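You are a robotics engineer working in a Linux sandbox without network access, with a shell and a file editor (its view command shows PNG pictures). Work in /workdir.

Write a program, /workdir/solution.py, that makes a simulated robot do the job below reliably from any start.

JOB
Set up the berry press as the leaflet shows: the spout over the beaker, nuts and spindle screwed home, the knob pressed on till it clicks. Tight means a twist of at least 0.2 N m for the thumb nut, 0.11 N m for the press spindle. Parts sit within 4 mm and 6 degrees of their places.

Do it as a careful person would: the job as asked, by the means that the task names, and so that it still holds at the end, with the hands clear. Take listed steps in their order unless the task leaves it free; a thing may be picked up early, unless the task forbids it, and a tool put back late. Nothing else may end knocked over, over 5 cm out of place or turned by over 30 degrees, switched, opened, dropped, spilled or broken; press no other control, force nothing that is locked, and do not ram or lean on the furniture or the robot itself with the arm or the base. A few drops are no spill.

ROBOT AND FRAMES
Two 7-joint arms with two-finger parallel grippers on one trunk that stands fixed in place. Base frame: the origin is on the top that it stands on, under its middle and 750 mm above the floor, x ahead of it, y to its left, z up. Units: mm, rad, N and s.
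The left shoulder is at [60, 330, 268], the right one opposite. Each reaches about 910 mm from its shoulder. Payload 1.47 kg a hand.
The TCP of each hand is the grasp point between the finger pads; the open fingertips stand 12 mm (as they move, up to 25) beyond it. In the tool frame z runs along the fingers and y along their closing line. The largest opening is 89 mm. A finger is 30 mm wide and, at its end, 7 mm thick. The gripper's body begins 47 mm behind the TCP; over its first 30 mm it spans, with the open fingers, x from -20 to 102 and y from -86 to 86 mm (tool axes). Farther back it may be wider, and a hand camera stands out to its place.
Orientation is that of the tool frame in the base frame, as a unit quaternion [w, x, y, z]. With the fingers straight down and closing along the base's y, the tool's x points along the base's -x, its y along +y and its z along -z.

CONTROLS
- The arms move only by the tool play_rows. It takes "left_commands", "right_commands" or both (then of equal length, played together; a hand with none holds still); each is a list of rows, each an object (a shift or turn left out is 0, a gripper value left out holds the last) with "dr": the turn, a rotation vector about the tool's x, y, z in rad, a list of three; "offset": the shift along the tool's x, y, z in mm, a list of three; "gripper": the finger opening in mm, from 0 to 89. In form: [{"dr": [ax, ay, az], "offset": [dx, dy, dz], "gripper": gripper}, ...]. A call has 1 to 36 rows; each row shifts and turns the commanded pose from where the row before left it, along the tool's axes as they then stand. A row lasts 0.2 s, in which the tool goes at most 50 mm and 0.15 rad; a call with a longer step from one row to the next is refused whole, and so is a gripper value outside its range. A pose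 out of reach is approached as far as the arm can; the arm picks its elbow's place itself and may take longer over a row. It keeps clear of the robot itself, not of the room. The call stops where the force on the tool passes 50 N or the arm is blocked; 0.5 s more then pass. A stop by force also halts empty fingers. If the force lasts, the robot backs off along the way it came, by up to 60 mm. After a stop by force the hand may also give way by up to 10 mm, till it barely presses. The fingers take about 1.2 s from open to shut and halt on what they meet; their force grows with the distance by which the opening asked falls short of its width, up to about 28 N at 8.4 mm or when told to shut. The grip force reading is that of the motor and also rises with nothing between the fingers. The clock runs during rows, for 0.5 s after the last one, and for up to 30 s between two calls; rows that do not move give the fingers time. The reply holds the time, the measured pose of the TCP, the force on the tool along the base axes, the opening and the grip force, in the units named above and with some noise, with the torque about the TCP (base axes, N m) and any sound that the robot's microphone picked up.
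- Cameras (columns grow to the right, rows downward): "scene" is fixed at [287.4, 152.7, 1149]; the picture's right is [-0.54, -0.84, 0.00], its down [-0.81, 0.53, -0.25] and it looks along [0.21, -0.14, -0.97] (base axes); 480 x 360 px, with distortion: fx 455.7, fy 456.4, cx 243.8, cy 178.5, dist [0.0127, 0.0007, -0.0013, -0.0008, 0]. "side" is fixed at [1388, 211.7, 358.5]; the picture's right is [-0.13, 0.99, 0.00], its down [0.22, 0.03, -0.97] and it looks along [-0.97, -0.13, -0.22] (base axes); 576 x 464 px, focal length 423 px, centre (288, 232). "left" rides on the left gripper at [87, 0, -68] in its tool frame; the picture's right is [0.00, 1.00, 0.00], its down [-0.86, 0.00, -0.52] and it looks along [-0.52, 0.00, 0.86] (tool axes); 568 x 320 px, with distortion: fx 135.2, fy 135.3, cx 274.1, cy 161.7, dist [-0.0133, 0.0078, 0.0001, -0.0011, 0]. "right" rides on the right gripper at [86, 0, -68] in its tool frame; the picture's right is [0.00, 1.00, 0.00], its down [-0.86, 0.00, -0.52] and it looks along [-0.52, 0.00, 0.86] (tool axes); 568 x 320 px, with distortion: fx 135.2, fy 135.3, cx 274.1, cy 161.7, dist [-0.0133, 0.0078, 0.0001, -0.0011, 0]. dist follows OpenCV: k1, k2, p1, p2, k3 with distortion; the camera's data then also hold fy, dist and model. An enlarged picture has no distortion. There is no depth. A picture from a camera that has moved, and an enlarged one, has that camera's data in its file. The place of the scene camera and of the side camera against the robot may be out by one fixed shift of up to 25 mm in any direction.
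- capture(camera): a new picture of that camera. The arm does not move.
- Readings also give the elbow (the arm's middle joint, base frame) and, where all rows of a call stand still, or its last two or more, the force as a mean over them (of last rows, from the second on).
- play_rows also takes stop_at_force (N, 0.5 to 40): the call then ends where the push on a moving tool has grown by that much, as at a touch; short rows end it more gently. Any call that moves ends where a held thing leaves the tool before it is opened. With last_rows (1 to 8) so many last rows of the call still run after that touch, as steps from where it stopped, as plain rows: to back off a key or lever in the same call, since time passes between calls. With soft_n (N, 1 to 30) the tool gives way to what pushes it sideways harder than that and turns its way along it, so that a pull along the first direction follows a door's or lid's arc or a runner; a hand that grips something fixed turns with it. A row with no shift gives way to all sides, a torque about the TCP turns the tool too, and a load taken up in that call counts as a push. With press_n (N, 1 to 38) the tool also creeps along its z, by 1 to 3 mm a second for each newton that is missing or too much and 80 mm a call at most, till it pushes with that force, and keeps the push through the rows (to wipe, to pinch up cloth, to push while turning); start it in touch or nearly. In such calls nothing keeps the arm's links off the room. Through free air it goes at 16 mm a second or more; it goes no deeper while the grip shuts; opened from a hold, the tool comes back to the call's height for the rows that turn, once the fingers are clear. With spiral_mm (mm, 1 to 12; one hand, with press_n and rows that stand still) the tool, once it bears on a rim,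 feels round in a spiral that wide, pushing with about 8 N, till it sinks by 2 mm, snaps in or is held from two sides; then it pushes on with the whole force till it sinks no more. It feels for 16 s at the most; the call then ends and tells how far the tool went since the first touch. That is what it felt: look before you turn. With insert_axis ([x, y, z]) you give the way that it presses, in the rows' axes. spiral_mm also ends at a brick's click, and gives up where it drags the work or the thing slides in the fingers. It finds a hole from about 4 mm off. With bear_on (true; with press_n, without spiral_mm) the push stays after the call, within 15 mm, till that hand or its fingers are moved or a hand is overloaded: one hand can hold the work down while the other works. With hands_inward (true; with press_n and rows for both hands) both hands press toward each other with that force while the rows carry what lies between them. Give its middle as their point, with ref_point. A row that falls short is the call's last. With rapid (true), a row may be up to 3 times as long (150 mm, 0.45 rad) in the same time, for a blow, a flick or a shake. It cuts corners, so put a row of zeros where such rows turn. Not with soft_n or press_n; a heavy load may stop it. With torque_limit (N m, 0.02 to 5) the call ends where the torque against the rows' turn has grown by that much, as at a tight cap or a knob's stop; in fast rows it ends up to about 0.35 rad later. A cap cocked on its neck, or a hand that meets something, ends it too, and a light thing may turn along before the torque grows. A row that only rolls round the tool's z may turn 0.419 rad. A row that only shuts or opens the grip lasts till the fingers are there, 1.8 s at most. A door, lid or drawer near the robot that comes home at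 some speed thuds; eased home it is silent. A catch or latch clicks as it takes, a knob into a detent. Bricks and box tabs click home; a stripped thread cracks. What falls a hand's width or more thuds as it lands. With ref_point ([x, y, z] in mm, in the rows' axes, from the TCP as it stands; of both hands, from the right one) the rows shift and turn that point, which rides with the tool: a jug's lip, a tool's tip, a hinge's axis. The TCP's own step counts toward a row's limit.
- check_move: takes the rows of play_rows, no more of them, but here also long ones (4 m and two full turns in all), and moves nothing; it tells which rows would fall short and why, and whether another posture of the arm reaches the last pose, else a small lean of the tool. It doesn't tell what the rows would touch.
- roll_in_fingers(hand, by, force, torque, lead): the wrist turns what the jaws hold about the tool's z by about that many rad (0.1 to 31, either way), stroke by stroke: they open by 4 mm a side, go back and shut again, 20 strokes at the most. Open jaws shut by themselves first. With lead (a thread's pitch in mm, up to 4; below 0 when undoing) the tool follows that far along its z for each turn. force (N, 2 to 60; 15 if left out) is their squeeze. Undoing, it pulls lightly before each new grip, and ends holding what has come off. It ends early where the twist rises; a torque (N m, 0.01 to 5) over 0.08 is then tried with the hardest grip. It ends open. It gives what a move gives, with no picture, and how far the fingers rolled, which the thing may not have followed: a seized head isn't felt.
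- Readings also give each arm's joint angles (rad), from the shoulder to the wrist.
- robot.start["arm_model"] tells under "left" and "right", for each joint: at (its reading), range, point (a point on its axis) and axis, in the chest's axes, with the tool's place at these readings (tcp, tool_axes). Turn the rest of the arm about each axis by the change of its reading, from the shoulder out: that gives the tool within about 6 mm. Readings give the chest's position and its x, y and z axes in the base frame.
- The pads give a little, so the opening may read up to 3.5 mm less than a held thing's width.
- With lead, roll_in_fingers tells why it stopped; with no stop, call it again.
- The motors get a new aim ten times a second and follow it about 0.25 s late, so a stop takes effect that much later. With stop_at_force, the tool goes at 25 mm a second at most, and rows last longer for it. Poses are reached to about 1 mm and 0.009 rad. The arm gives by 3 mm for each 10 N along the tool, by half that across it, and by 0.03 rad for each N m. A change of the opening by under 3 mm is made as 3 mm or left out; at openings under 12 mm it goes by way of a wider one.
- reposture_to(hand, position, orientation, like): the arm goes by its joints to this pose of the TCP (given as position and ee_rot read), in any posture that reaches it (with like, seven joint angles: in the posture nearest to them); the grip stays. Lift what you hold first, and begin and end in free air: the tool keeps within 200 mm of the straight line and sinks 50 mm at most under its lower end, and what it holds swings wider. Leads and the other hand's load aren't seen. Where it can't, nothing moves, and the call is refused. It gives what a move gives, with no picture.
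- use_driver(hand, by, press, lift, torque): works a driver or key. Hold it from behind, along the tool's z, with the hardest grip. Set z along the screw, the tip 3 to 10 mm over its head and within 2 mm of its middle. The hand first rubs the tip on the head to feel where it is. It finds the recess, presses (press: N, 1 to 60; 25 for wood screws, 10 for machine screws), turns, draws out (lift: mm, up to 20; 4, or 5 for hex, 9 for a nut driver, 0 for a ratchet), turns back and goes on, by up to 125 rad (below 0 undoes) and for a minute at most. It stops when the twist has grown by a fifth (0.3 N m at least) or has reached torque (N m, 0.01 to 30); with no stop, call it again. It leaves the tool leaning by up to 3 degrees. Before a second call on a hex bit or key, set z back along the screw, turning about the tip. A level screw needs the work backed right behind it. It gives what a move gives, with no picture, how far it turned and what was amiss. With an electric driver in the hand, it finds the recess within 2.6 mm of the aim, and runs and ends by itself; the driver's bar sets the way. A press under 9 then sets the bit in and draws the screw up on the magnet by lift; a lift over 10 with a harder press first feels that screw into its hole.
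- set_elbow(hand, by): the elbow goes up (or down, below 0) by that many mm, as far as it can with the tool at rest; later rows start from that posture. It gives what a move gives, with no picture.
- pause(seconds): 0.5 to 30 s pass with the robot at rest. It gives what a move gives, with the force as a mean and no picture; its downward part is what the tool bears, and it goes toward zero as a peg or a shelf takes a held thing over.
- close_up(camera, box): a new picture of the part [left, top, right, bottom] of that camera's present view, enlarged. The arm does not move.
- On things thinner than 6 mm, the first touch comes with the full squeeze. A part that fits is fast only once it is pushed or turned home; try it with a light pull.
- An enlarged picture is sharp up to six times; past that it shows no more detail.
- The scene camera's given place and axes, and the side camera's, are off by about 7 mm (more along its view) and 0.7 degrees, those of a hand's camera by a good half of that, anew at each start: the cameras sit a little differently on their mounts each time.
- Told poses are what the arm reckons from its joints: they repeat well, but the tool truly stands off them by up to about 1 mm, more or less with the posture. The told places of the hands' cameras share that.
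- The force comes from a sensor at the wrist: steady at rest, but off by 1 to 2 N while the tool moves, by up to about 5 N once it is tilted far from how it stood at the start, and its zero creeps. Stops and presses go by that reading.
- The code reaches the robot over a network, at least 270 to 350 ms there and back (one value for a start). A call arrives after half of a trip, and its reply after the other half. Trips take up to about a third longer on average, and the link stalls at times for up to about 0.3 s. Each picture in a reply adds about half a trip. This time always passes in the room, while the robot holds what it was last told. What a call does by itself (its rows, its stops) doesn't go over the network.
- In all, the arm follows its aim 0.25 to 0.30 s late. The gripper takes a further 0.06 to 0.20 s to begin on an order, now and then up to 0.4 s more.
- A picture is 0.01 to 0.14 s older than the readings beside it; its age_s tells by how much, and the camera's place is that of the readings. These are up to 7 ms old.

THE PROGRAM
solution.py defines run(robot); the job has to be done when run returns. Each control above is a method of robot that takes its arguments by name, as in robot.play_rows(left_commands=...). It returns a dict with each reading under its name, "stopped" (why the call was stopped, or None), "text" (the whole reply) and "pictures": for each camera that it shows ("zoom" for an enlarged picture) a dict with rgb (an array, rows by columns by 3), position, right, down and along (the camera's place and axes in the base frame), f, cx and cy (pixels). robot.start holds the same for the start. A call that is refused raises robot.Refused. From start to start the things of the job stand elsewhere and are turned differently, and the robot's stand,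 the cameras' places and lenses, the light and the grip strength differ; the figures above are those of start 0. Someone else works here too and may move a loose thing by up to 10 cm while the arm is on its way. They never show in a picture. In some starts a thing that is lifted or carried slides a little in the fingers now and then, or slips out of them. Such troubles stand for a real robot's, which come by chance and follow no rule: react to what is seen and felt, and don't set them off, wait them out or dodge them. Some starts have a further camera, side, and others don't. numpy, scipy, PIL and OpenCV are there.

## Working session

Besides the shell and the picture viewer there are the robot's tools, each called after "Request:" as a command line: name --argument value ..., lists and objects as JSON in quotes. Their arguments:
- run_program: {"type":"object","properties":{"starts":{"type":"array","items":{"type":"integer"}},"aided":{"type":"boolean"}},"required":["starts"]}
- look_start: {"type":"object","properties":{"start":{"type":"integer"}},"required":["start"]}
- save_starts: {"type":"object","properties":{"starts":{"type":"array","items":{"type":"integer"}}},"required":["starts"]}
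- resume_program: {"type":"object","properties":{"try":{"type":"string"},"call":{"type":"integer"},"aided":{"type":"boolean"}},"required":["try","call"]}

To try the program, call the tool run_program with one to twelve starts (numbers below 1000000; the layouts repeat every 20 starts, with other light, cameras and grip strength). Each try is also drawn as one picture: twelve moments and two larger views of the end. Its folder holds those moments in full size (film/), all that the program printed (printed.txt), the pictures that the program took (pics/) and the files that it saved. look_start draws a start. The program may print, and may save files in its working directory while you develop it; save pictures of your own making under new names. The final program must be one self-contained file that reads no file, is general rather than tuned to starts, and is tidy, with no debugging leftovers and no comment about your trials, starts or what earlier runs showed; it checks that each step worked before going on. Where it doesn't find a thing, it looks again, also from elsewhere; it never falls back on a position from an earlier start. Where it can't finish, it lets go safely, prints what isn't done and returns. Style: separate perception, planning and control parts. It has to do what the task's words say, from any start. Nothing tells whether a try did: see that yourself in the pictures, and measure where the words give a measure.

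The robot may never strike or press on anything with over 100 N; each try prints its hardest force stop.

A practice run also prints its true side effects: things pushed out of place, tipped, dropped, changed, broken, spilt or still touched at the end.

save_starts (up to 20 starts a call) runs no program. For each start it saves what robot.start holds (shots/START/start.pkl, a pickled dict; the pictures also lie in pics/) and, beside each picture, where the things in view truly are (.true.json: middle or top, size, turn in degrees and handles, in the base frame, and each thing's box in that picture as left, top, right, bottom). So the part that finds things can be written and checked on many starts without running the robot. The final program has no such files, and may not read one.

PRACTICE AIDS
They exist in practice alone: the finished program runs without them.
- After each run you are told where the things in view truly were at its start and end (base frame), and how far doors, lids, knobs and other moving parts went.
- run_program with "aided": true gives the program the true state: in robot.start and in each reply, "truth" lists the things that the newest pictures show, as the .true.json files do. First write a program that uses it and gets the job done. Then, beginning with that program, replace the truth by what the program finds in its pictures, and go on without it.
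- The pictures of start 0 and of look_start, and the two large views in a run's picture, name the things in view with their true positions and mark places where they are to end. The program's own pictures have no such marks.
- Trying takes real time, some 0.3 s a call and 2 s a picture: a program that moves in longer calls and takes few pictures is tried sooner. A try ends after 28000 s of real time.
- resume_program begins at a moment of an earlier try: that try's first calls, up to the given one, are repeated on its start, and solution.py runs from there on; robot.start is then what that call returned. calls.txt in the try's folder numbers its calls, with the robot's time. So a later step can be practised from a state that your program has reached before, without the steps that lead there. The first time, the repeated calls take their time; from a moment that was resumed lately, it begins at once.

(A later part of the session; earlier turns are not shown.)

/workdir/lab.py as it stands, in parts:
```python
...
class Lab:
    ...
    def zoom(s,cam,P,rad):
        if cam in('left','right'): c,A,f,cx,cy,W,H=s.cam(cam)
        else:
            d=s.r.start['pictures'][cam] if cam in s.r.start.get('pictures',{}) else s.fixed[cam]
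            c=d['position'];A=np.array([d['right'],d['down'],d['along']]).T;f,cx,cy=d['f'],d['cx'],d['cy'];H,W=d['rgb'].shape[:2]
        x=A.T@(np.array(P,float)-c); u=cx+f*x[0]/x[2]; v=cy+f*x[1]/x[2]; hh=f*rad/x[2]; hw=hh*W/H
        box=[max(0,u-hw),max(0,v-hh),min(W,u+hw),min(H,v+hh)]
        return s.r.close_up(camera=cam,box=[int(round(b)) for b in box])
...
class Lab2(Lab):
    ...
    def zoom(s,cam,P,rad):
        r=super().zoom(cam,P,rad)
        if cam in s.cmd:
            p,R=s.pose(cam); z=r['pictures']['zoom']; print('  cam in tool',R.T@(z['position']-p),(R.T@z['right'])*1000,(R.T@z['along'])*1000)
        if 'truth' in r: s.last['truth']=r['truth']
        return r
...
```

```bash
cd /workdir && cat x_gather.py tp.py ts.py tf.py tg.py vis.py mont.py to.py; ls runs; ls shots | head -30
```

```text
import pickle
def ring(centre, radius):
    return arc(centre, radius, 16)[0]
def run(robot):
    s=robot.start
    chest=Pose(s['chest position'],np.array(s['chest axes']).T)
    W=Workplace(); P=Planner(Arm(s['arm_model']['left'],chest),W); B=Arm(s['arm_model']['right'],chest)
    H=Hand(robot,'left'); I=Hand(robot,'right')
    I.move(I.aim.at_height(400)); park=Pose((330,-560,420),looking_down(-.7)); I.travel(park,B.posture(park))
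    h,w=np.shape(s['pictures']['scene']['rgb'])[:2]
    r=robot.close_up(camera='scene',box=[0,0,w,h])
    t=[t for t in r['truth'] if t['name']=='press stand'][0]
    S=Pose.upright(np.array(t['centre'])*[1,1,0]+25*heading(np.radians(135)),np.pi/4); print(S.p)
    if H.aim.p[2]<330: H.move(H.aim.at_height(330))
    for k,a in enumerate((0,np.pi,-np.pi/2)):
        H.travel(*P.lookout(S@vec(0,-25,0),S.yaw+a,280))
        tgt=H.aim
        H.photograph(np.vstack([ring(S@vec(0,-25,28),150),ring(S@vec(0,0,190),100)])); print(H.aim.gap(tgt),H.pose.p-H.aim.p)
    for u in (0,-290,290):
        H.travel(*P.lookout(S@vec(u,-70,0),S.yaw-np.pi/2))
        for v in (-160,65):
            H.photograph(np.array([S@vec(u+a,v+b,30) for a in (-170,170) for b in (-120,120)]))
    print(H.camera_place.p)
from dv import *
import pickle,json,time,sys
NAMES={'juice beaker':BEAKER,'juice pan':PAN,'currant basket':BASKET,'pressing plate':PLATE,'cross beam':BEAM,'thumb nut':NUT,'press spindle':SPINDLE,'star knob':KNOB}
def true_pose(t):
    k=NAMES[t['name']]; c=np.array(t['centre'])*[1,1,0]+Z*12; y=np.radians(t['yaw'])
    if k is SPINDLE: return Pose.upright(c,y-np.pi/2)@LYING
    if k is PAN: return Pose.upright(c-15*heading(y-np.pi/2),y)
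    return Pose.upright(c,y)
def layout(i):
    T={}
    for c in ('scene','left','right','side'):
        for k in json.load(open(f'shots/{i%20}/pics/000_{c}.true.json'))['things']:
            if k['name'] in NAMES: T[(k['name'],tuple(k['centre']))]=k
    W=Workplace(); W.stand.pose=Pose.upright(vec(396.3,70.7,0)+(vec(35,35,0) if i%20==8 else 0),np.pi/4); W.block.pose=W.stand.pose@Pose(BLOCK_PLACE)
    for t in T.values():
        [p for p in W.all_of(NAMES[t['name']]) if p.pose is None][0].pose=true_pose(t)
    return W
def setup(i):
    s=pickle.load(open(f'shots/{i}/start.pkl','rb')); W=layout(i)
    chest=Pose(s['chest position'],np.array(s['chest axes']).T)
    A=Arm(s['arm_model']['left'],chest); B=Arm(s['arm_model']['right'],chest)
    q=B.posture(Pose((330,-560,420),looking_down(-.7)))
    W.robot_solids=[Solid.cylinder(r,(z-r,z+r),x,y) for x,y,z,r in B.spheres(q)[:5]]+[Solid.cylinder(63,(0,320),60,-330),Solid.cylinder(35,(0,1200),25,0),Solid.cylinder(60,(0,120),25,0)]
    return W,Planner(A,W)
def steps(W):
    g=lambda k,n=0: W.all_of(k)[n]
    return [(g(BEAKER),Seat(W.stand,Pose(RECESS),4.3,BEAKER.grips)),(g(PAN),Seat(W.stand,Pose(Z*72),4,PAN.grips,[0])),(g(BASKET),Seat(g(PAN),Pose(Z*4),6,BASKET.grips)),
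      (g(PLATE),Seat(g(BASKET),Pose(Z*42),18,PLATE.grips)),(g(BEAM),Seat(W.stand,Pose(Z*161.6),27.4,BEAM.grips,[0,np.pi])),
      (g(NUT),Seat(W.stand,Pose((88,0,176)),13,NUT.grips)),(g(NUT,1),Seat(W.stand,Pose((-88,0,176)),13,NUT.grips)),
      (g(SPINDLE),Seat(W.block,Pose(),22,SPINDLE_SIDE_GRIPS)),(g(SPINDLE),Seat(W.stand,Pose(Z*155.5),20,SPINDLE_TOP_GRIPS)),(g(KNOB),Seat(W.stand,Pose(Z*223),10,KNOB.grips))]
if __name__=='__main__':
  for i in map(int,sys.argv[1:]):
    W,P=setup(i); out=[]; t=time.time()
    for n,(part,seat) in enumerate(steps(W)):
      for k in range(2):
        r=P.next_transfer(part,seat)
        if r is None: out.append(f'{part.kind.name[-4:]} NONE'); part.pose=seat.pose; break
        if n==7 or r.seat is not seat or r.cost>5: out.append(f'{part.kind.name[-4:]} {"" if r.seat is seat else "STOP"} {r.grip.contact} w{r.grip.opening:.0f} lean {np.degrees(np.arccos(-r.pick.pose.R[2,2])):.0f} {r.grip.cost:.1f}+{r.pick.cost:.1f}+{r.place.cost:.1f}')
        part.pose=r.place.pose@r.grip.pose.inverse()
        if r.seat is seat: break
    print(i,' | '.join(out),'%.1fs'%(time.time()-t),flush=True)
from tp import *
import glob
def zooms(i):
    d=[d for d in glob.glob('runs/01[678]_start*') if int(d.split('start')[1])%20==i][0]
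    out=[]
    for f in sorted(glob.glob(d+'/pics/*zoom.png')):
        p=json.load(open(f[:-4]+'.json')); p['rgb']=cv2.imread(f)[...,::-1].copy(); out.append(p)
    return out
if __name__=='__main__':
  res={}
  for i in range(20):
    z=zooms(i); W=layout(i); t=time.time()
    p,s=find_stand(View(z[0])); d=W.stand.pose.inverse()@p
    line=f'{i} scene {d.p} {np.degrees(d.yaw):.1f} s={s:.2f} |'
    vs=[View(p) for p in z[1:4]]; st=[find_stand(v) for v in vs]
    stand,mount,s=calibrate(vs,[p for p,_ in st]); d=W.stand.pose.inverse()@stand
    print(line,' '.join('%.2f'%s for _,s in st),d.p,'%.2f'%np.degrees(d.yaw),mount.p,turn_of(mount.R)*1000,'%.2f'%s,'%.1fs'%(time.time()-t),flush=True)
    res[i]=(stand,mount)
  pickle.dump(res,open('tmp/calib.pkl','wb'))
from ts import *
C=pickle.load(open('tmp/calib.pkl','rb'))
for i in map(int,sys.argv[1:]):
    z=zooms(i); T=layout(i); stand,mount=C[i]; W=Workplace(); W.stand.pose=stand; t=time.time()
    vs=[View(p,mount) for p in z[4:]]
    W.block.pose,s=locate_part([v.behind(W.solids()) for v in vs],BLOCK,stand@Pose(BLOCK_PLACE))
    line=f'{i}'
    for kind in (PAN,BASKET,PLATE,BEAM,KNOB,SPINDLE,NUT,BEAKER):
        views=[v.behind(W.solids()) for v in vs]; good=[];bad=[0]
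        for rank,c in enumerate(candidates(views,kind,W.solids(),4)):
            p,s=locate_part(views,kind,c)
            e=min(T.all_of(kind),key=lambda q:flat_distance(q.pose.p,p.p)).pose; d=flat_distance(e.p,p.p)
            yaw=0 if kind.symmetry==0 else np.degrees(wrap((p@kind.rest[0].inverse()).yaw-(e@kind.rest[0].inverse()).yaw,2*np.pi/(1 if kind is SPINDLE else kind.symmetry)))
            if d<5 and abs(yaw)<6: good.append((rank,s,d,yaw,p))
            else: bad.append(s)
        line+=f'|{kind.name[-4:]} '+' '.join(f'#{r} {s:.2f} {d:.1f}'+(f'/{y:.0f}' if y else '') for r,s,d,y,_ in good)+f' x{max(bad):.2f}'
        for part,tp_ in zip(W.all_of(kind),T.all_of(kind)): part.pose=tp_.pose
    print(line.replace(' 0.',' .').replace('x0.','x.'),'%.0fs'%(time.time()-t),flush=True)
from ts import *
C=pickle.load(open('tmp/calib.pkl','rb')); kind=SPINDLE
for i in map(int,sys.argv[1:]):
    z=zooms(i); T=layout(i); stand,mount=C[i]; sp=T.all_of(kind)[0]
    vs=[View(p,mount).behind(T.solids(sp)) for p in z[4:]]; line=f'{i}'
    cs=list(candidates(vs,kind,T.solids(sp),12))
    for b in (0,.6,1.):
        views=[v.blurred(b*v.scale(v.camera.p+v.camera.R[:,2]*380)) if b else v for v in vs]; good=[];bad=[0]
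        for rank,c in enumerate(cs):
            p,s=locate_part(views,kind,c); e=sp.pose; d=flat_distance(e@(Z*58),p@(Z*58))
            yaw=np.degrees(wrap((p@kind.rest[0].inverse()).yaw-(e@kind.rest[0].inverse()).yaw))
            if d<5 and abs(yaw)<8: good.append((rank,s,d,yaw,p))
            else: bad.append(s)
        line+=f' | '+' '.join(f'#{r} {s:.2f} {d:.1f}/{y:.1f}' for r,s,d,y,_ in good)+f' x{max(bad):.2f}'
    print(line,flush=True)
"""Offline measuring tools."""
import numpy as np, cv2, json, glob
from scipy.spatial.transform import Rotation as Rot
np.set_printoptions(precision=2, suppress=True, linewidth=200)
Z=np.array([0,0,1.])
def loadpic(run,n):
    d=sorted(glob.glob(f'runs/{run}*'))[0]
    f=glob.glob(f'{d}/pics/{n:03d}_*.png')[0]
    p=json.load(open(f[:-4]+'.json')); p['rgb']=cv2.imread(f)[...,::-1].copy(); return p
class V:
    def __init__(s,p,mount=np.zeros(6)):
        s.p=p; s.o0=np.array(p['position'],float); A=np.array([p['right'],p['down'],p['along']],float).T
        u,_,vt=np.linalg.svd(A); s.A0=u@vt; s.f=p['f'];s.c=np.array([p['cx'],p['cy']]); s.set(mount)
        s.img=cv2.GaussianBlur(np.sqrt(p['rgb'].astype(np.float32)+4)*16,(0,0),0.8)
    def set(s,m):
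        s.o=s.o0+s.A0@m[:3]; s.A=s.A0@Rot.from_rotvec(np.array(m[3:6])/1000).as_matrix()
    def proj(s,P):
        x=(P-s.o)@s.A; return x[...,:2]/x[...,2:]*s.f+s.c
    def hit(s,px,z):
        d=s.A@np.r_[(np.array(px)-s.c)/s.f,1]; return s.o+d*(z-s.o[2])/d[2]
def circ(c,r,n=60,a0=0,a1=2*np.pi):
    a=a0+(np.arange(n)+.5)/n*(a1-a0); e=np.c_[np.cos(a),np.sin(a),0*a]
    return np.array(c)+r*e, np.c_[-e[:,1],e[:,0],0*a]
def line(a,b,n=12):
    a=np.array(a,float);b=np.array(b,float); t=(np.arange(n)[:,None]+.5)/n
    return a+t*(b-a), np.tile((b-a)/np.linalg.norm(b-a),(n,1))
def sides(a,b,r,eye,n=12):
    a=np.array(a,float);b=np.array(b,float);ax=(b-a)/np.linalg.norm(b-a); w=eye-a; w-=ax*(w@ax); d=np.linalg.norm(w); w/=d; s=np.cross(ax,w)
    k=r/d; return cat([line(a+o,b+o,n) for o in (r*(k*w+sg*np.sqrt(1-k*k)*s) for sg in(-1,1))])
def arc(c,r,eye,near=True,n=30,half=1.2):
    a=np.arctan2(eye[1]-c[1],eye[0]-c[0])+(0 if near else np.pi); return circ(c,r,n,a-half,a+half)
def cat(L): return np.vstack([l[0] for l in L]),np.vstack([l[1] for l in L])
def edges(v,P,T,w):
    p=v.proj(P); t=v.proj(P+.05*T)-p; t/=np.linalg.norm(t,axis=1)[:,None]+1e-9; n=np.c_[t[:,1],-t[:,0]]
    s=np.arange(-w-.5,w+.6,.5); acc=0
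    for k in(-1.5,0,1.5):
        q=(p[:,None]+s[None,:,None]*n[:,None]+k*t[:,None]).astype(np.float32)
        acc=acc+cv2.remap(v.img,q[...,0],q[...,1],cv2.INTER_LINEAR,borderMode=cv2.BORDER_REPLICATE)/3
    g=np.linalg.norm(acc[:,2:]-acc[:,:-2],axis=2); s=s[1:-1]
    pk=np.zeros_like(g,bool); pk[:,1:-1]=(g[:,1:-1]>=g[:,2:])&(g[:,1:-1]>g[:,:-2])
    sc=pk*np.sqrt(g)*np.exp(-.5*(s/w*1.5)**2); i=np.clip(sc.argmax(1),1,len(s)-2); r=np.arange(len(p))
    a,b,c=g[r,i-1],g[r,i],g[r,i+1]; d=s[i]+.25*(a-c)/np.minimum(a-2*b+c,-1e-6)
    H,W=v.img.shape[:2]; ok=(sc.max(1)>0)&(b>2)&(p[:,0]>3)&(p[:,1]>3)&(p[:,0]<W-4)&(p[:,1]<H-4)
    d=np.where(ok,d,0)
    return p+d[:,None]*n,n,ok*b/(b+4)
def fit(views,model,par,free,ws=(10,6,4,3,2,2),verbose=True):
    """model(par,view,k)->(P,T); par dict; mount keys m0..m5"""
    par=dict(par)
    def prep(par):
        m=np.array([par.get(f'm{i}',0) for i in range(6)],float)
        for v in views: v.set(m)
    for w in ws:
        prep(par); E=[edges(v,*model(par,v,k),w) for k,v in enumerate(views)]
        wt=np.concatenate([e[2] for e in E])
        def res(par):
            prep(par); return np.concatenate([((v.proj(model(par,v,k)[0])-E[k][0])*E[k][1]).sum(1) for k,v in enumerate(views)])
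        r0=res(par); J=np.array([(res({**par,k:par.get(k,0)+.01})-r0)/.01 for k in free]).T; d=np.zeros(len(free))
        for it in range(6):
            r=r0+J@d; W=wt/(1+(r/(w/4))**2)**2
            H=J.T@(J*W[:,None])+np.eye(len(free))*.05; d=-np.linalg.solve(H,J.T@(W*r0))
        for k,x in zip(free,d): par[k]=par.get(k,0)+x
    prep(par)
    if verbose: print({k:round(float(par[k]),2) for k in free},'rms',np.sqrt((W*r*r).sum()/W.sum()),'inl',(np.abs(r[wt>0])<1).mean())
    return par
def draw(views,model,par,out='tmp/a.png',cols=3,sc=1):
    ims=[]
    for k,v in enumerate(views):
        im=cv2.resize(v.p['rgb'][...,::-1],None,fx=sc,fy=sc,interpolation=cv2.INTER_CUBIC)
        for p in v.proj(model(par,v,k)[0]):
            if np.abs(p).max()<5000: cv2.circle(im,tuple(np.round(((p+.5)*sc-.5)*16).astype(int)),12,(0,255,0),-1,cv2.LINE_AA,4)
        ims.append(im)
    tile(ims,out,cols)
def tile(ims,out='tmp/a.png',cols=3):
    h=max(i.shape[0] for i in ims);w=max(i.shape[1] for i in ims);cols=min(cols,len(ims))
    W=np.zeros((h*((len(ims)+cols-1)//cols),w*cols,3),np.uint8)
    for k,i in enumerate(ims): W[k//cols*h:k//cols*h+i.shape[0],k%cols*w:k%cols*w+i.shape[1]]=i
    cv2.imwrite(out,W)
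def tri(obs):
    A=0;b=0
    for v,px in obs:
        d=v.A@np.r_[(np.array(px)-v.c)/v.f,1]; d/=np.linalg.norm(d); M=np.eye(3)-np.outer(d,d); A=A+M; b=b+M@v.o
    return np.linalg.solve(A,b)
import sys,glob
from PIL import Image, ImageDraw
def mont(files,out='tmp/a.png',cols=3,scale=1):
    ims=[Image.open(f).convert('RGB') for f in files]
    ims=[i.resize((int(i.width*scale),int(i.height*scale)),Image.LANCZOS) if scale!=1 else i for i in ims]
    w=max(i.width for i in ims)+2;h=max(i.height for i in ims)+2
    W=Image.new('RGB',(w*min(cols,len(ims)),h*((len(ims)+cols-1)//cols)))
    d=ImageDraw.Draw(W)
    for k,(i,f) in enumerate(zip(ims,files)):
        W.paste(i,((k%cols)*w,(k//cols)*h)); d.text(((k%cols)*w+3,(k//cols)*h+3),f.split('/')[-1],fill=(0,255,0))
    W.save(out)
if __name__=='__main__':
    run=sys.argv[1]; a=int(sys.argv[2]); b=int(sys.argv[3]); cols=int(sys.argv[4]) if len(sys.argv)>4 else 3
    out=sys.argv[5] if len(sys.argv)>5 else 'tmp/a.png'
    d=sorted(glob.glob(f'runs/{run}*'))[0]
    fs=[f for f in sorted(glob.glob(d+'/pics/*.png')) if a<=int(f.split('/')[-1].split('_')[0])<=b]
    mont(fs,out,cols)
from ts import *
C=pickle.load(open('tmp/calib.pkl','rb'))
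def crop(view,items,c,r,sc):
    im=overlay(view,items,sc); u=view.project(c)*sc; r=int(r*sc*view.scale(c))
    im=cv2.copyMakeBorder(im,r,r,r,r,cv2.BORDER_CONSTANT); u=np.clip(u.astype(int),0,None)
    return cv2.resize(im[u[1]:u[1]+2*r,u[0]:u[0]+2*r],(380,380),interpolation=cv2.INTER_AREA)
if __name__=='__main__':
  ims=[]
  for a in sys.argv[1:]:
    i,k=a.split(':'); i=int(i); kind=globals()[k]
    z=zooms(i); T=layout(i); stand,mount=C[i]
    vs=[View(p,mount) for p in z[4:]]; part=T.all_of(kind)[0]
    p,s=locate_part(vs,kind,part.pose)
    v=max(vs,key=lambda v:len(placed_outline(kind.outline,p,v)[0]))
    print(a,s,p.gap(part.pose))
    ims.append(crop(v,[(kind.outline,p)],np.mean([q.at(p).pose.p for q in kind.solids[:1]],0),kind.radius+15,3))
  tile(ims,cols=4)
002_start0
003_start0
004_start0
005_start0
006_start0
007_start0
008_start0
009_start0
010_start0
011_start0
012_start0
013_start0
014_start0
015_start0
016_start1
016_start5
017_start20
017_start22
017_start23
017_start24
017_start26
017_start27
017_start28
017_start29
017_start30
018_start31
018_start32
018_start33
018_start34
018_start35
018_start36
018_start37
018_start38
018_start39
0
1
10
11
12
13
14
15
16
17
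18
19
2
3
4
5
6
7
8
9
```

View /workdir/start0/pics/000_scene.png

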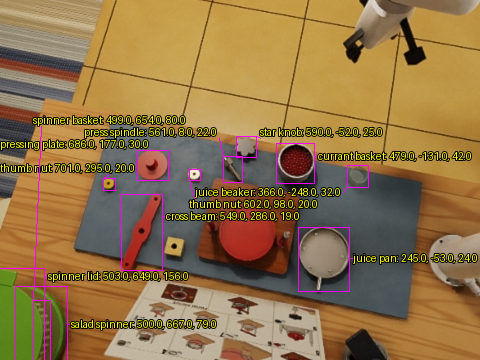

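```bash
cd /workdir && cat dv.py; cat lab.py | head -120; echo ------; cat runs/015_start0/printed.txt | head -90; ls runs/015_start0
```

```text
"""drawing helpers on top of sol.py"""
from sol import *
from vis import loadpic,tile
np.set_printoptions(precision=2, suppress=True, linewidth=200)
def overlay(view,items,sc=1):
    im=cv2.resize(np.clip((view.tone/16)**2-4,0,255).astype(np.uint8)[...,::-1],None,fx=sc,fy=sc,interpolation=cv2.INTER_CUBIC)
    for outline,pose in items:
        for p in view.project(pose@placed_outline(outline,pose,view)[0]):
            cv2.circle(im,tuple(np.round(((p+.5)*sc-.5)*16).astype(int)),12,(0,255,0),-1,cv2.LINE_AA,4)
    return im
def ps(p): return f'{p.p} {np.degrees(turn_of(p.R))}'
"""Development helpers (not part of the final program)."""
import numpy as np, time
from scipy.spatial.transform import Rotation as Rot
np.set_printoptions(precision=2, suppress=True, linewidth=200)
def q2R(q): return Rot.from_quat([q[1],q[2],q[3],q[0]]).as_matrix()
def R2q(R):
    x,y,z,w=Rot.from_matrix(R).as_quat(); return [float(w),float(x),float(y),float(z)]
def Rz(a): return Rot.from_rotvec([0,0,a]).as_matrix()
def Ry(a): return Rot.from_rotvec([0,a,0]).as_matrix()
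def Rx(a): return Rot.from_rotvec([a,0,0]).as_matrix()
def down(cam_az, lean=0):
    """tool down, camera side (tool x) towards azimuth cam_az (deg)"""
    return Rz(np.radians(cam_az))@np.diag([1.,-1,-1])@Ry(np.radians(lean))
class Lab:
    def __init__(s,robot):
        s.r=robot; s.last=dict(robot.start)
    def upd(s,r):
        s.last.update(r); return r
    def pose(s,h): return np.array(s.last[h+'_position'],float), q2R(s.last[h+'_ee_rot'])
    def rows(s,h,p1,R1,step=45,ang=0.14,grip=None,frm=None):
        p0,R0=frm or s.pose(h); p1=np.array(p1,float)
        if R1 is None: R1=R0
        w=Rot.from_matrix(R0.T@R1).as_rotvec()
        n=max(1,int(np.ceil(max(np.linalg.norm(p1-p0)/step,np.linalg.norm(w)/ang))))
        out=[];R=R0
        for i in range(n):
            row={'dr':(w/n).tolist(),'offset':(R.T@(p1-p0)/n).tolist()}
            if grip is not None: row['gripper']=grip
            out.append(row); R=R@Rot.from_rotvec(w/n).as_matrix()
        return out
    def play(s,h,rows,**kw):
        for i in range(0,len(rows),36):
            t=time.time()
            r=s.upd(s.r.play_rows(**{h+'_commands':rows[i:i+36]},**kw))
            s.dt=time.time()-t
            if r['stopped']: print('STOPPED',r['stopped']); break
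        return r
    def move(s,h,p,R=None,step=45,ang=.14,grip=None,**kw):
        if R is None: R=s.pose(h)[1]
        r=s.play(h,s.rows(h,p,R,step,ang,grip),**kw)
        p1,R1=s.pose(h)
        print(h,'at',p1,'err',p1-np.array(p),'rot',Rot.from_matrix(R1@R.T).as_rotvec()*1000,'q',s.last[h+'_joint angles'],'F',s.last[h+'_ft_force'],'t',s.last['time_s'],'real %.1f'%s.dt)
        return r
    def grip(s,h,w):
        r=s.play(h,[{'gripper':w}]); print('grip',w,'->',s.last[h+'_gripper_width'],s.last[h+'_finger_force']); return r
    def cam(s,h):
        p,R=s.pose(h)
        if h in('left','right'):
            c=p+R@np.array([86.5,0,-68]); A=R@np.array([[0,1,0],[-.856,0,-.517],[-.517,0,.856]]).T
            return c,A,135.2,274.1,161.7,568,320
    def zoom(s,cam,P,rad):
        if cam in('left','right'): c,A,f,cx,cy,W,H=s.cam(cam)
        else:
            d=s.r.start['pictures'][cam] if cam in s.r.start.get('pictures',{}) else s.fixed[cam]
            c=d['position'];A=np.array([d['right'],d['down'],d['along']]).T;f,cx,cy=d['f'],d['cx'],d['cy'];H,W=d['rgb'].shape[:2]
        x=A.T@(np.array(P,float)-c); u=cx+f*x[0]/x[2]; v=cy+f*x[1]/x[2]; hh=f*rad/x[2]; hw=hh*W/H
        box=[max(0,u-hw),max(0,v-hh),min(W,u+hw),min(H,v+hh)]
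        return s.r.close_up(camera=cam,box=[int(round(b)) for b in box])
class Arm:
    def __init__(s,m,chest):
        s.at=np.array(m['at']);s.rng=np.array(m['range']);s.pt=np.array(m['point'])+chest;s.ax=np.array(m['axis']);s.ax/=np.linalg.norm(s.ax,axis=1)[:,None]
        s.tcp=np.array(m['tcp'])+chest;s.R=np.array(m['tool_axes']).T
    def fk(s,q):
        R=np.eye(3);t=np.zeros(3);P=[];A=[]
        for i in range(7):
            P.append(R@s.pt[i]+t);A.append(R@s.ax[i])
            Ri=Rot.from_rotvec(s.ax[i]*(q[i]-s.at[i])).as_matrix()
            t=R@(s.pt[i]-Ri@s.pt[i])+t;R=R@Ri
        return R@s.tcp+t,R@s.R,np.array(P),np.array(A)
    def ik(s,p,R,q0,n=100):
        q=np.array(q0,float)
        for it in range(n):
            pp,RR,P,A=s.fk(q)
            e=np.r_[(p-pp)/300,Rot.from_matrix(R@RR.T).as_rotvec(),-q[2]*.3]
            J=np.vstack([np.cross(A,pp-P).T/300,A.T,np.eye(7)[2]*.3])
            if np.abs(e).max()<1e-4: break
            d=J.T@np.linalg.solve(J@J.T+1e-4*np.eye(7),e); d*=min(1,.4/np.abs(d).max())
            q=np.clip(q+d,s.rng[:,0],s.rng[:,1])
        return q,np.linalg.norm(p-pp),np.linalg.norm(e[3:6])
    def canon(s,p,R):
        p=np.array(p,float);sg=s.ax[0][2]
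        az=np.arctan2(*(p-s.pt[0])[1::-1]); ca=np.arctan2(R[1,0],R[0,0])
        j7=(az-ca+np.pi)%(2*np.pi)-np.pi
        return s.ik(p,R,[sg*az,0,0,1.2,0,1.2,sg*j7])
def arms(start): return {h:Arm(start['arm_model'][h],np.array([0,0,268.])) for h in('left','right')}
def go(L,A,h,p,R):
    q,e,er=A[h].canon(p,R); print('ik',q,e,er)
    t=time.time()
    r=L.upd(L.r.reposture_to(hand=h,position=list(map(float,p)),orientation=R2q(R),like=q.tolist()))
    print('reposture',r['stopped'],r[h+'_position'],r[h+'_joint angles'],r['time_s'],time.time()-t)
Lab.go=go
Z=np.array([0,0,1.]);U=np.array([1,1,0])/2**.5;VV=np.array([-1,1,0])/2**.5
AX=np.array([396.3,70.7,0])
def tip(w): return 12+np.sqrt(55**2-(w/2-9)**2)-42
def truth(L,name,k=0): return [t for t in L.last['truth'] if t['name']==name][k]
def tr(L,*names):
    for t in L.last['truth']:
        if t['name'] in names: print('   TRUE',{k:v for k,v in t.items() if k not in('size','box')})
def show(r,h):
    print('  '+' | '.join(l for l in r['text'].split('\n') if not l.startswith(('chest','right' if h=='left' else 'left')) and 'elbow' not in l and 'angles' not in l))
def fine(L,h,p,R,n=3):
    for i in range(n):
        p0,R0=L.pose(h)
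        if np.linalg.norm(p0-p)<.35 and np.linalg.norm(Rot.from_matrix(R0@R.T).as_rotvec())<.004: break
        L.move(h,p,R)
def dirv(az): return np.array([np.cos(np.radians(az)),np.sin(np.radians(az)),0])
Lab.fine=fine
class Lab2(Lab):
    """tracks the commanded pose"""
    def __init__(s,robot):
        super().__init__(robot); s.cmd={h:s.pose(h) for h in('left','right')}
        import pickle; s.fixed=pickle.load(open('/workdir/shots/0/start.pkl','rb'))['pictures']
    def move(s,h,p,R=None,step=45,ang=.14,grip=None,**kw):
        if R is None: R=s.cmd[h][1]
        p=np.array(p,float)
        r=s.play(h,s.rows(h,p,R,step,ang,grip,frm=s.cmd[h]),**kw)
        p1,R1=s.pose(h); s.cmd[h]=(p1,R) if r['stopped'] else (p,R)
        print(h,'at',p1,'err',p1-p,'rot',Rot.from_matrix(R1@R.T).as_rotvec()*1000,'F',s.last[h+'_ft_force'],'w',s.last[h+'_gripper_width'],'t',s.last['time_s'])
        return r
    def go(s,A,h,p,R):
------
  cam in tool [ 87.1    0.01 -69.53] [  -2.27 1000.06    1.25] [-517.83   -2.17  855.5 ]
ik [ 0.4   0.74 -0.    0.76 -0.    1.63 -0.38] 0.0019584937054052463 2.608545378579763e-06
reposture None [657.8, 74.7, 299.8] [0.396, 0.744, 0.016, 0.764, -0.007, 1.634, -0.38] 264.6 2.1155569553375244
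left at [658.4  74.3 102.7] err [ 0.4  -0.7   0.93] rot [-5.23 -2.16 -0.49] F [-0.4, -0.2, 0.8] w 50.1 t 267.3
left at [658.2  75.1  42.3] err [0.2  0.1  0.53] rot [-2.61 -1.08 -0.49] F [-0.6, 0.0, -0.1] w 50.1 t 269.0
grip 0 -> 27.6 28.1
left at [658.1  75.1  47.7] err [ 0.1   0.1  -0.07] rot [-2.61 -1.08 -0.49] F [-0.3, -0.4, -0.1] w 27.6 t 272.9
   TRUE {'name': 'thumb nut', 'centre': [658.0, 75.0, 25.0], 'yaw': 142.0, 'tilt': 0, 'foot_top_z': [17.0, 33.0]}
   TRUE {'name': 'thumb nut', 'centre': [701.0, 295.0, 20.0], 'yaw': 25.0, 'tilt': 0, 'foot_top_z': [12.0, 28.0]}
left at [657.7  74.8  82.2] err [-0.3  -0.2   0.43] rot [-5.23 -2.16 -0.49] F [-0.3, -0.3, -0.2] w 27.6 t 275.1
  cam in tool [ 86.77  -0.04 -68.55] [ -2.9  999.99   1.55] [-519.18   -2.8   854.69]
   TRUE {'name': 'thumb nut', 'centre': [657.0, 75.0, 60.0], 'yaw': 142.0, 'tilt': 0, 'foot_top_z': [52.0, 68.0]}
   TRUE {'name': 'thumb nut', 'centre': [701.0, 295.0, 20.0], 'yaw': 25.0, 'tilt': 0, 'foot_top_z': [12.0, 28.0]}
left at [657.5  74.8 262.7] err [-0.5  -0.2   0.93] rot [-1.85  0.76 -2.34] F [-0.7, -0.6, 0.3] w 27.6 t 277.3
ik [ 0.46 -0.11  0.    2.01  0.    1.24 -0.33] 1.0361768408118908e-05 3.303240912401562e-08
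reposture None [457.9, 133.2, 280.0] [0.386, -0.113, 0.07, 2.016, 0.01, 1.239, -0.335] 279.5 3.052265167236328
left at [458.3 133.3 227. ] err [-0.23  0.37  0.23] rot [-1.85  0.76 -2.34] F [-0.4, -0.8, 0.3] w 27.6 t 280.8
STOPPED stopped in row 13 (left hand): the force on the tool changed by as much as was asked; the commanded pose now lies on the row's line, as far along as the tool got
left at [458.6 132.8 214.9] err [ 0.07 -0.13  8.13] rot [-1.08  2.61 -2.34] F [-0.4, 0.1, -0.8] w 27.6 t 284.1
time_s: 284.1
left_position: [458.6, 132.8, 214.9]
left_ee_rot: [0.001, 0.924, -0.384, -0.001]
left_ft_force: [-0.4, 0.1, -0.8]
left_ft_torque: [0.08, -0.01, 0.0]
left_gripper_width: 27.6
left_finger_force: 28.0
left_joint angles: [0.384, -0.066, 0.073, 2.154, 0.007, 1.054, -0.333]
left_elbow: [88.8, 314.0, 564.0]
right_position: [450.0, -519.8, 379.8]
right_ee_rot: [0.0, 0.985, -0.173, 0.0]
right_ft_force: [0.5, 0.1, 0.3]
right_ft_torque: [-0.02, 0.08, 0.01]
right_gripper_width: 88.8
right_finger_force: 0.1
right_joint angles: [-0.414, -0.138, -0.037, 1.756, -0.005, 1.524, -0.101]
right_elbow: [70.0, -337.0, 565.0]
left joints allow a turn about the tool's z of: [2.618, -3.316]
chest position: [0.1, 0.0, 268.1]
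chest axes: [[1.0, 0.0, 0.0], [0.0, 1.0, 0.0], [0.0, 0.0, 1.0]]
stopped in row 13 (left hand): the force on the tool changed by as much as was asked; the commanded pose now lies on the row's line, as far along as the tool got
turned t 286.9 p [457.7, 133.1, 214.4] j7 -2.691 F [-2.6, 1.3, 1.4] T [0.01, -0.03, 0.03] w 27.6 27.9 None real 6.3
open t 288.1 p [458.6, 132.4, 214.5] j7 -2.693 F [-0.3, -0.3, 0.5] T [0.05, -0.04, 0.0] w 35.7 0.1 None real 1.9
back t 291.8 p [458.3, 132.9, 214.4] j7 2.691 F [0.0, -0.7, 0.4] T [0.12, 0.0, 0.0] w 35.7 0.1 None real 3.0
shut t 293.2 p [458.3, 132.8, 214.4] j7 2.688 F [0.0, -0.8, 0.6] T [0.1, 0.02, 0.0] w 26.7 23.4 None real 2.4
turned t 298.4 p [458.2, 133.2, 213.1] j7 -2.695 F [-1.0, -0.2, 0.2] T [0.06, -0.09, 0.02] w 26.1 26.7 None real 15.7
open t 299.6 p [458.2, 133.2, 213.1] j7 -2.693 F [-0.6, -0.3, 0.3] T [0.05, -0.1, 0.0] w 36.3 0.0 None real 1.7
back t 303.4 p [458.3, 132.9, 212.8] j7 2.695 F [-0.8, -0.4, 0.8] T [0.07, -0.09, 0.01] w 36.3 0.0 None real 3.2
shut t 305.5 p [458.3, 133.0, 212.8] j7 2.691 F [-0.7, -0.8, 0.5] T [0.09, -0.07, 0.01] w 26.7 27.2 None real 4.0
turned t 310.0 p [457.7, 133.2, 211.6] j7 -2.693 F [-3.6, 1.3, 1.6] T [0.07, 0.03, 0.03] w 26.1 26.4 None real 13.0
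open t 311.4 p [458.5, 132.7, 211.7] j7 -2.684 F [-0.5, -0.2, 0.7] T [0.04, -0.08, 0.0] w 36.3 0.0 None real 2.9
back t 315.2 p [458.5, 132.8, 211.9] j7 2.679 F [-0.1, -0.2, 0.9] T [0.03, -0.01, 0.0] w 36.3 0.1 None real 3.8
shut t 317.4 p [458.6, 132.9, 212.0] j7 2.681 F [0.0, -0.2, 1.1] T [0.03, 0.01, 0.01] w 27.3 27.6 None real 4.0
turned t 321.8 p [458.6, 133.1, 210.6] j7 -2.686 F [-1.3, -0.3, 3.3] T [0.09, -0.01, 0.03] w 26.7 27.0 None real 13.9
open t 323.2 p [458.7, 133.1, 209.6] j7 -2.688 F [-0.4, -0.5, 0.8] T [0.07, -0.06, 0.0] w 36.0 0.1 None real 2.3
back t 326.9 p [458.1, 132.7, 210.0] j7 2.695 F [-0.4, -0.3, 0.1] T [0.05, -0.06, 0.0] w 36.0 0.0 None real 3.5
shut t 328.3 p [458.4, 132.9, 210.0] j7 2.691 F [0.0, -0.4, 0.4] T [0.1, -0.01, 0.02] w 27.6 23.6 None real 2.7
turned t 332.7 p [458.7, 133.0, 208.9] j7 -2.691 F [-0.5, -0.9, 0.5] T [0.11, -0.06, 0.03] w 27.6 24.0 None real 13.3
open t 334.1 p [458.7, 133.0, 208.8] j7 -2.693 F [-0.3, -0.7, 0.6] T [0.11, -0.05, 0.0] w 35.7 0.0 None real 2.7
back t 337.8 p [458.3, 132.5, 209.2] j7 2.693 F [-0.2, -0.8, 0.5] T [0.13, -0.03, 0.0] w 35.7 0.0 None real 3.3
shut t 339.2 p [458.5, 132.7, 209.3] j7 2.695 F [0.4, -0.2, 0.6] T [0.11, -0.04, 0.0] w 27.9 25.8 None real 2.3
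turned t 344.9 p [458.6, 133.1, 208.3] j7 -2.697 F [-0.9, -0.4, 3.2] T [0.09, -0.01, 0.02] w 27.9 26.1 None real 18.7
open t 346.4 p [459.1, 132.7, 207.5] j7 -2.693 F [-0.6, -0.6, 0.5] T [0.09, -0.08, 0.0] w 36.0 0.0 None real 3.2
back t 350.0 p [458.4, 133.1, 207.6] j7 2.695 F [-0.6, -0.5, 0.4] T [0.09, -0.09, 0.0] w 36.0 0.1 None real 3.8
shut t 351.6 p [458.4, 133.0, 207.4] j7 2.691 F [-0.7, -0.6, 0.3] T [0.08, -0.1, 0.01] w 27.9 24.9 None real 3.2
turned t 356.8 p [458.7, 133.1, 206.1] j7 -2.691 F [-0.5, -0.5, 0.6] T [0.05, -0.07, 0.0] w 27.9 25.3 None real 17.1
open t 358.6 p [458.7, 133.2, 206.1] j7 -2.691 F [-0.4, -0.3, 0.7] T [0.06, -0.06, 0.0] w 36.0 0.1 None real 2.7
back t 362.4 p [458.8, 132.9, 205.6] j7 2.69 F [-0.6, -0.7, 0.1] T [0.12, -0.1, 0.0] w 36.0 0.1 None real 3.8
shut t 364.2 p [458.6, 132.9, 205.6] j7 2.691 F [-0.6, -0.9, 0.3] T [0.13, -0.04, 0.0] w 27.6 24.7 None real 2.9
turned t 369.9 p [458.6, 133.0, 204.4] j7 -2.693 F [-0.1, -0.6, 0.6] T [0.06, -0.04, -0.01] w 27.6 24.5 None real 15.4
open t 371.3 p [458.6, 133.1, 204.3] j7 -2.691 F [-0.1, -0.3, 0.6] T [0.05, -0.02, 0.01] w 35.7 0.0 None real 2.1
back t 374.9 p [458.6, 132.9, 204.2] j7 2.69 F [-0.5, -0.5, 0.4] T [0.09, -0.08, 0.0] w 35.7 0.2 None real 3.4
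shut t 376.3 p [458.6, 132.8, 204.2] j7 2.69 F [-0.4, -0.5, 0.6] T [0.09, -0.07, 0.0] w 27.3 23.1 None real 2.6
STOPPED stopped in row 4 (left hand): the torque grew by the amount asked; the commanded pose is now the measured one
turned t 377.8 p [458.4, 132.8, 204.1] j7 1.869 F [-0.6, -0.1, 0.7] T [0.1, -0.09, -0.04] w 26.1 27.0 None real 4.8
   TRUE {'name': 'thumb nut', 'centre': [458.0, 133.0, 184.0], 'yaw': -31.0, 'tilt': 0, 'foot_top_z': [176.0, 192.0]}
   TRUE {'name': 'thumb nut', 'centre': [701.0, 295.0, 20.0], 'yaw': 25.0, 'tilt': 0, 'foot_top_z': [12.0, 28.0]}
open t 379.7 p [458.4, 132.8, 204.0] j7 1.871 F [-0.7, -0.6, 0.5] T [0.1, -0.1, 0.0] w 36.3 0.1 None real 3.2
   TRUE {'name': 'thumb nut', 'centre': [458.0, 133.0, 184.0], 'yaw': -31.0, 'tilt': 0, 'foot_top_z': [176.0, 192.0]}
   TRUE {'name': 'thumb nut', 'centre': [701.0, 295.0, 20.0], 'yaw': 25.0, 'tilt': 0, 'foot_top_z': [12.0, 28.0]}
shut t 383.7 p [458.5, 132.9, 203.9] j7 2.697 F [-0.2, -0.4, 0.7] T [0.21, -0.11, -0.15] w 26.4 27.4 None real 4.5
step t 384.8 p [458.6, 132.8, 203.9] j7 2.663 F [0.0, -1.0, 0.7] T [0.16, -0.05, 0.19] w 26.1 26.6 None real 3.4
step t 385.8 p [458.6, 132.8, 203.9] j7 2.625 F [-0.2, -0.4, 0.7] T [0.09, -0.07, 0.28] w 26.1 26.5 None real 3.4
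step t 386.8 p [458.5, 132.8, 203.9] j7 2.588 F [-0.7, -0.4, 0.6] T [0.04, -0.1, 0.33] w 26.1 26.9 None real 3.1
step t 387.8 p [458.5, 132.9, 203.9] j7 2.548 F [-0.8, -0.7, 0.8] T [0.11, -0.16, 0.35] w 26.1 26.9 None real 3.1
step t 388.9 p [458.5, 132.9, 203.9] j7 2.512 F [-0.5, -0.7, 0.5] T [0.02, -0.1, 0.35] w 26.1 25.8 None real 3.1
   TRUE {'name': 'thumb nut', 'centre': [458.0, 133.0, 184.0], 'yaw': -39.0, 'tilt': 0, 'foot_top_z': [176.0, 192.0]}
   TRUE {'name': 'thumb nut', 'centre': [701.0, 295.0, 20.0], 'yaw': 25.0, 'tilt': 0, 'foot_top_z': [12.0, 28.0]}
step t 390.3 p [458.5, 132.9, 203.9] j7 2.471 F [-0.7, -0.4, 0.8] T [0.05, 0.02, 0.43] w 26.1 26.3 None real 3.4
step t 391.4 p [458.5, 132.9, 203.9] j7 2.435 F [-0.2, -0.7, 0.1] T [0.03, -0.06, 0.46] w 26.1 26.5 None real 3.0
step t 392.4 p [458.5, 133.0, 203.9] j7 2.391 F [0.0, -1.0, 0.6] T [0.1, 0.04, 0.55] w 26.1 26.4 None real 3.0
calls.txt
film
film.png
pics
printed.txt
solution.py
```

```bash
cd /workdir && cat t7.py; cat th.py | head -40; python3 -c "
import json
d=json.load(open('shots/0/pics/000_scene.true.json'))
for t in d['things']: print(t)
print([k for k in d])
"
```

```text
from dv import *
import sol
M=Pose([0.74,-6.0,1.02],turn(np.array([-7.08,-2.04,-2.1])/1000))
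V=lambda r,n: View(loadpic(r,n),M)
LY=Pose([-38.3,0,5.97],turn(Y*np.radians(84.5)))
vs=[V('012',241),V('012',244)]; vl=[V('012',219),V('012',216)]
best=[]
for hc in (12.7,13.1,13.5,13.9):
  for ht in (64,65,66,67):
    sol.HEX_CORNER=hc; sol.HEX_TOP=ht
    p=search(vs[0],spindle_outline,Pose.upright([470,236,12],np.radians(51)),[X,Y],[3,3],.5,[Z*a for a in np.radians(np.arange(-30,30,5))])
    p,s=refine(vs,spindle_outline,p,[3,3,0,0.01,0.01,.3])
    o=placed(spindle_outline,LY)
    q=search(vl[0],o,Pose.upright([561,8,12],.017),[X,Y],[3,3],.5); q,t=refine(vl,o,q,[3,3,0,0,0,.1])
    print(hc,ht,ps(p),round(s,2),ps(q),round(t,2)); best.append((s+t,hc,ht,p,q))
_,hc,ht,p,q=max(best,key=lambda b:b[0]); sol.HEX_CORNER=hc; sol.HEX_TOP=ht
ims=[overlay(v,[(spindle_outline,p)],3)[150:800,550:1150] for v in vs]+[overlay(v,[(o,q)],3)[250:900,550:1150] for v in vl]
tile(ims,cols=4)
from ts import *
import sol
C=pickle.load(open('tmp/calib.pkl','rb')); kind=SPINDLE
ims=[]
for i in range(20):
    z=zooms(i); T=layout(i); stand,mount=C[i]; sp=T.all_of(kind)[0]
    vs=[View(p,mount) for p in z[4:]]
    f=sp.pose@LYING.inverse()
    v=max(vs,key=lambda v:len(placed_outline(kind.outline,sp.pose,v)[0]))
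    xs,ys=np.meshgrid(np.arange(-55,55,.33),np.arange(30,-30,-.33)); P=f@np.dstack([xs,ys,0*xs+11])
    p=z[4+vs.index(v)]['rgb']
    a=sample(p.astype(np.float32),v.project(P))[...,::-1].astype(np.uint8)
    ims.append(a)
tile(ims,cols=4)
{'name': 'juice beaker', 'centre': [366.0, -248.0, 32.0], 'size': [46.0, 46.0, 40.0], 'yaw': -33.0, 'tilt': 0, 'foot_top_z': [12.0, 52.0], 'box': [347, 165, 368, 187]}
{'name': 'juice pan', 'centre': [245.0, -53.0, 24.0], 'size': [124.0, 154.0, 24.0], 'yaw': -135.0, 'tilt': 0, 'foot_top_z': [12.0, 36.0], 'box': [298, 227, 349, 291]}
{'name': 'currant basket', 'centre': [479.0, -131.0, 42.0], 'size': [90.0, 88.0, 60.0], 'yaw': -125.0, 'tilt': 0, 'foot_top_z': [12.0, 72.0], 'box': [276, 143, 314, 183]}
{'name': 'pressing plate', 'centre': [686.0, 177.0, 30.0], 'size': [81.0, 79.0, 36.0], 'yaw': -23.0, 'tilt': 0, 'foot_top_z': [12.0, 48.0], 'box': [137, 150, 168, 180]}
{'name': 'cross beam', 'centre': [549.0, 286.0, 19.0], 'size': [202.0, 39.0, 14.0], 'yaw': 126.0, 'tilt': 0, 'foot_top_z': [12.0, 26.0], 'box': [121, 194, 162, 270]}
{'name': 'thumb nut', 'centre': [602.0, 98.0, 20.0], 'size': [28.0, 28.0, 16.0], 'yaw': 153.0, 'tilt': 0, 'foot_top_z': [12.0, 28.0], 'box': [189, 169, 200, 180]}
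{'name': 'thumb nut', 'centre': [701.0, 295.0, 20.0], 'size': [28.0, 28.0, 16.0], 'yaw': 25.0, 'tilt': 0, 'foot_top_z': [12.0, 28.0], 'box': [103, 178, 115, 190]}
{'name': 'press spindle', 'centre': [561.0, 8.0, 22.0], 'size': [25.0, 22.0, 77.0], 'yaw': 91.0, 'tilt': 85, 'foot_top_z': [8.0, 36.0], 'box': [223, 156, 242, 182]}
{'name': 'star knob', 'centre': [590.0, -52.0, 25.0], 'size': [52.0, 52.0, 26.0], 'yaw': -42.0, 'tilt': 0, 'foot_top_z': [12.0, 38.0], 'box': [236, 136, 256, 157]}
{'name': 'nutcracker lever', 'centre': [190.0, 723.0, 218.0], 'handles': [[185.0, 717.0, 303.0]], 'moves': 'turns', 'axis': [0.8, -0.6, 0.0], 'pivot': [198.0, 733.0, 70.0], 'now': 95.0, 'shut_open': [95.0, 0.0]}
{'name': 'spinner lid', 'centre': [503.0, 649.0, 156.0], 'handles': [[593.0, 560.0, 156.0]], 'moves': 'turns', 'axis': [-0.71, -0.71, 0.0], 'pivot': [412.0, 740.0, 155.0], 'now': -0.0, 'shut_open': [0.0, 100.0], 'box': [-3, 268, 44, 363]}
{'name': 'spinner basket', 'centre': [499.0, 654.0, 80.0], 'moves': 'turns', 'axis': [0.0, 0.0, 1.0], 'pivot': [499.0, 654.0, 50.0], 'now': -0.0, 'shut_open': [0.0, 360.0], 'box': [33, 300, 50, 361]}
{'name': 'salad spinner', 'centre': [500.0, 667.0, 79.0], 'size': [249.0, 239.0, 158.0], 'yaw': 45.0, 'tilt': 0, 'foot_top_z': [0.0, 158.0], 'box': [15, 286, 67, 363]}
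{'name': 'nutcracker', 'centre': [269.0, 828.0, 41.0], 'size': [150.0, 340.0, 82.0], 'yaw': 143.0, 'tilt': 0, 'foot_top_z': [0.0, 82.0]}
{'name': 'walnut', 'centre': [90.0, 674.0, 20.0], 'size': [37.0, 32.0, 30.0], 'yaw': 46.0, 'tilt': 18, 'foot_top_z': [-1.0, 40.0]}
{'name': 'walnut', 'centre': [62.0, 650.0, 20.0], 'size': [37.0, 32.0, 30.0], 'yaw': 47.0, 'tilt': 16, 'foot_top_z': [1.0, 40.0]}
['time_s', 'things']
```

```bash
cd /workdir && python3 - <<'E'
import glob,json,cv2,collections
c=collections.Counter()
for f in glob.glob('runs/0*/pics/*zoom.png'):
    im=cv2.imread(f); c[im.shape]+=1
print(c.most_common(30))
E
grep -h close_up runs/00[2-9]*/calls.txt | head -8; cat runs/017_start20/calls.txt | cut -c1-150 | head -30; python3 - <<'E'
import pickle
s=pickle.load(open('/workdir/shots/0/start.pkl','rb'))
print(s.keys()); print(s['arm_model']['left'])
E
```

```text
[((319, 568, 3), 303), ((464, 576, 3), 88), ((358, 480, 3), 30)]
1 0.2 s close_up
2 0.6 s close_up
3 1.1 s close_up
4 1.5 s close_up
5 2.0 s close_up
6 2.4 s close_up
7 2.8 s close_up
8 3.3 s close_up
1 1.7 s play_rows
2 5.9 s reposture_to
3 6.2 s close_up
4 7.9 s play_rows
5 13.7 s reposture_to
6 14.0 s close_up
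7 18.9 s reposture_to
8 19.3 s close_up
9 22.3 s reposture_to
10 22.6 s close_up
11 24.1 s reposture_to
12 24.4 s close_up
13 24.8 s close_up
14 27.5 s reposture_to
15 27.9 s close_up
16 28.4 s close_up
17 31.7 s reposture_to
18 32.0 s close_up
19 32.5 s close_up
dict_keys(['stopped', 'text', 'time_s', 'left_position', 'left_ee_rot', 'left_ft_force', 'left_ft_torque', 'left_gripper_width', 'left_finger_force', 'left_joint angles', 'left_elbow', 'right_position', 'right_ee_rot', 'right_ft_force', 'right_ft_torque', 'right_gripper_width', 'right_finger_force', 'right_joint angles', 'right_elbow', 'chest position', 'chest axes', 'pictures', 'arm_model'])
{'at': [-0.11868, -0.32917, -0.58626, 2.00608, -0.18169, 1.41546, 2.49076], 'range': [[-3.05433, 3.05433], [-2.02458, 2.05949], [-3.05433, 3.05433], [-0.05236, 3.15905], [-3.05433, 3.05433], [-1.65806, 3.10669], [-3.05433, 3.05433]], 'point': [[60.0, 330.0, 0.0], [60.0, 330.0, 0.0], [-34.0, 318.8, 277.3], [3.6, 352.5, 291.4], [273.6, 575.9, 313.7], [273.6, 575.9, 313.7], [334.1, 622.0, 216.7]], 'axis': [[0.0, 0.0, -1.0], [-0.1184, 0.993, 0.0], [0.321, 0.0383, -0.9463], [-0.6184, 0.7652, -0.1788], [-0.7858, -0.5989, 0.1548], [-0.6062, 0.7953, -0.0003], [-0.0001, 0.0003, 1.0]], 'slides': [False, False, False, False, False, False, False], 'tcp': [334.1, 622.0, 66.9], 'tool_axes': [[-1.0, -0.0004, -0.0001], [-0.0004, 1.0, -0.0003], [0.0001, -0.0003, -1.0]]}
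```

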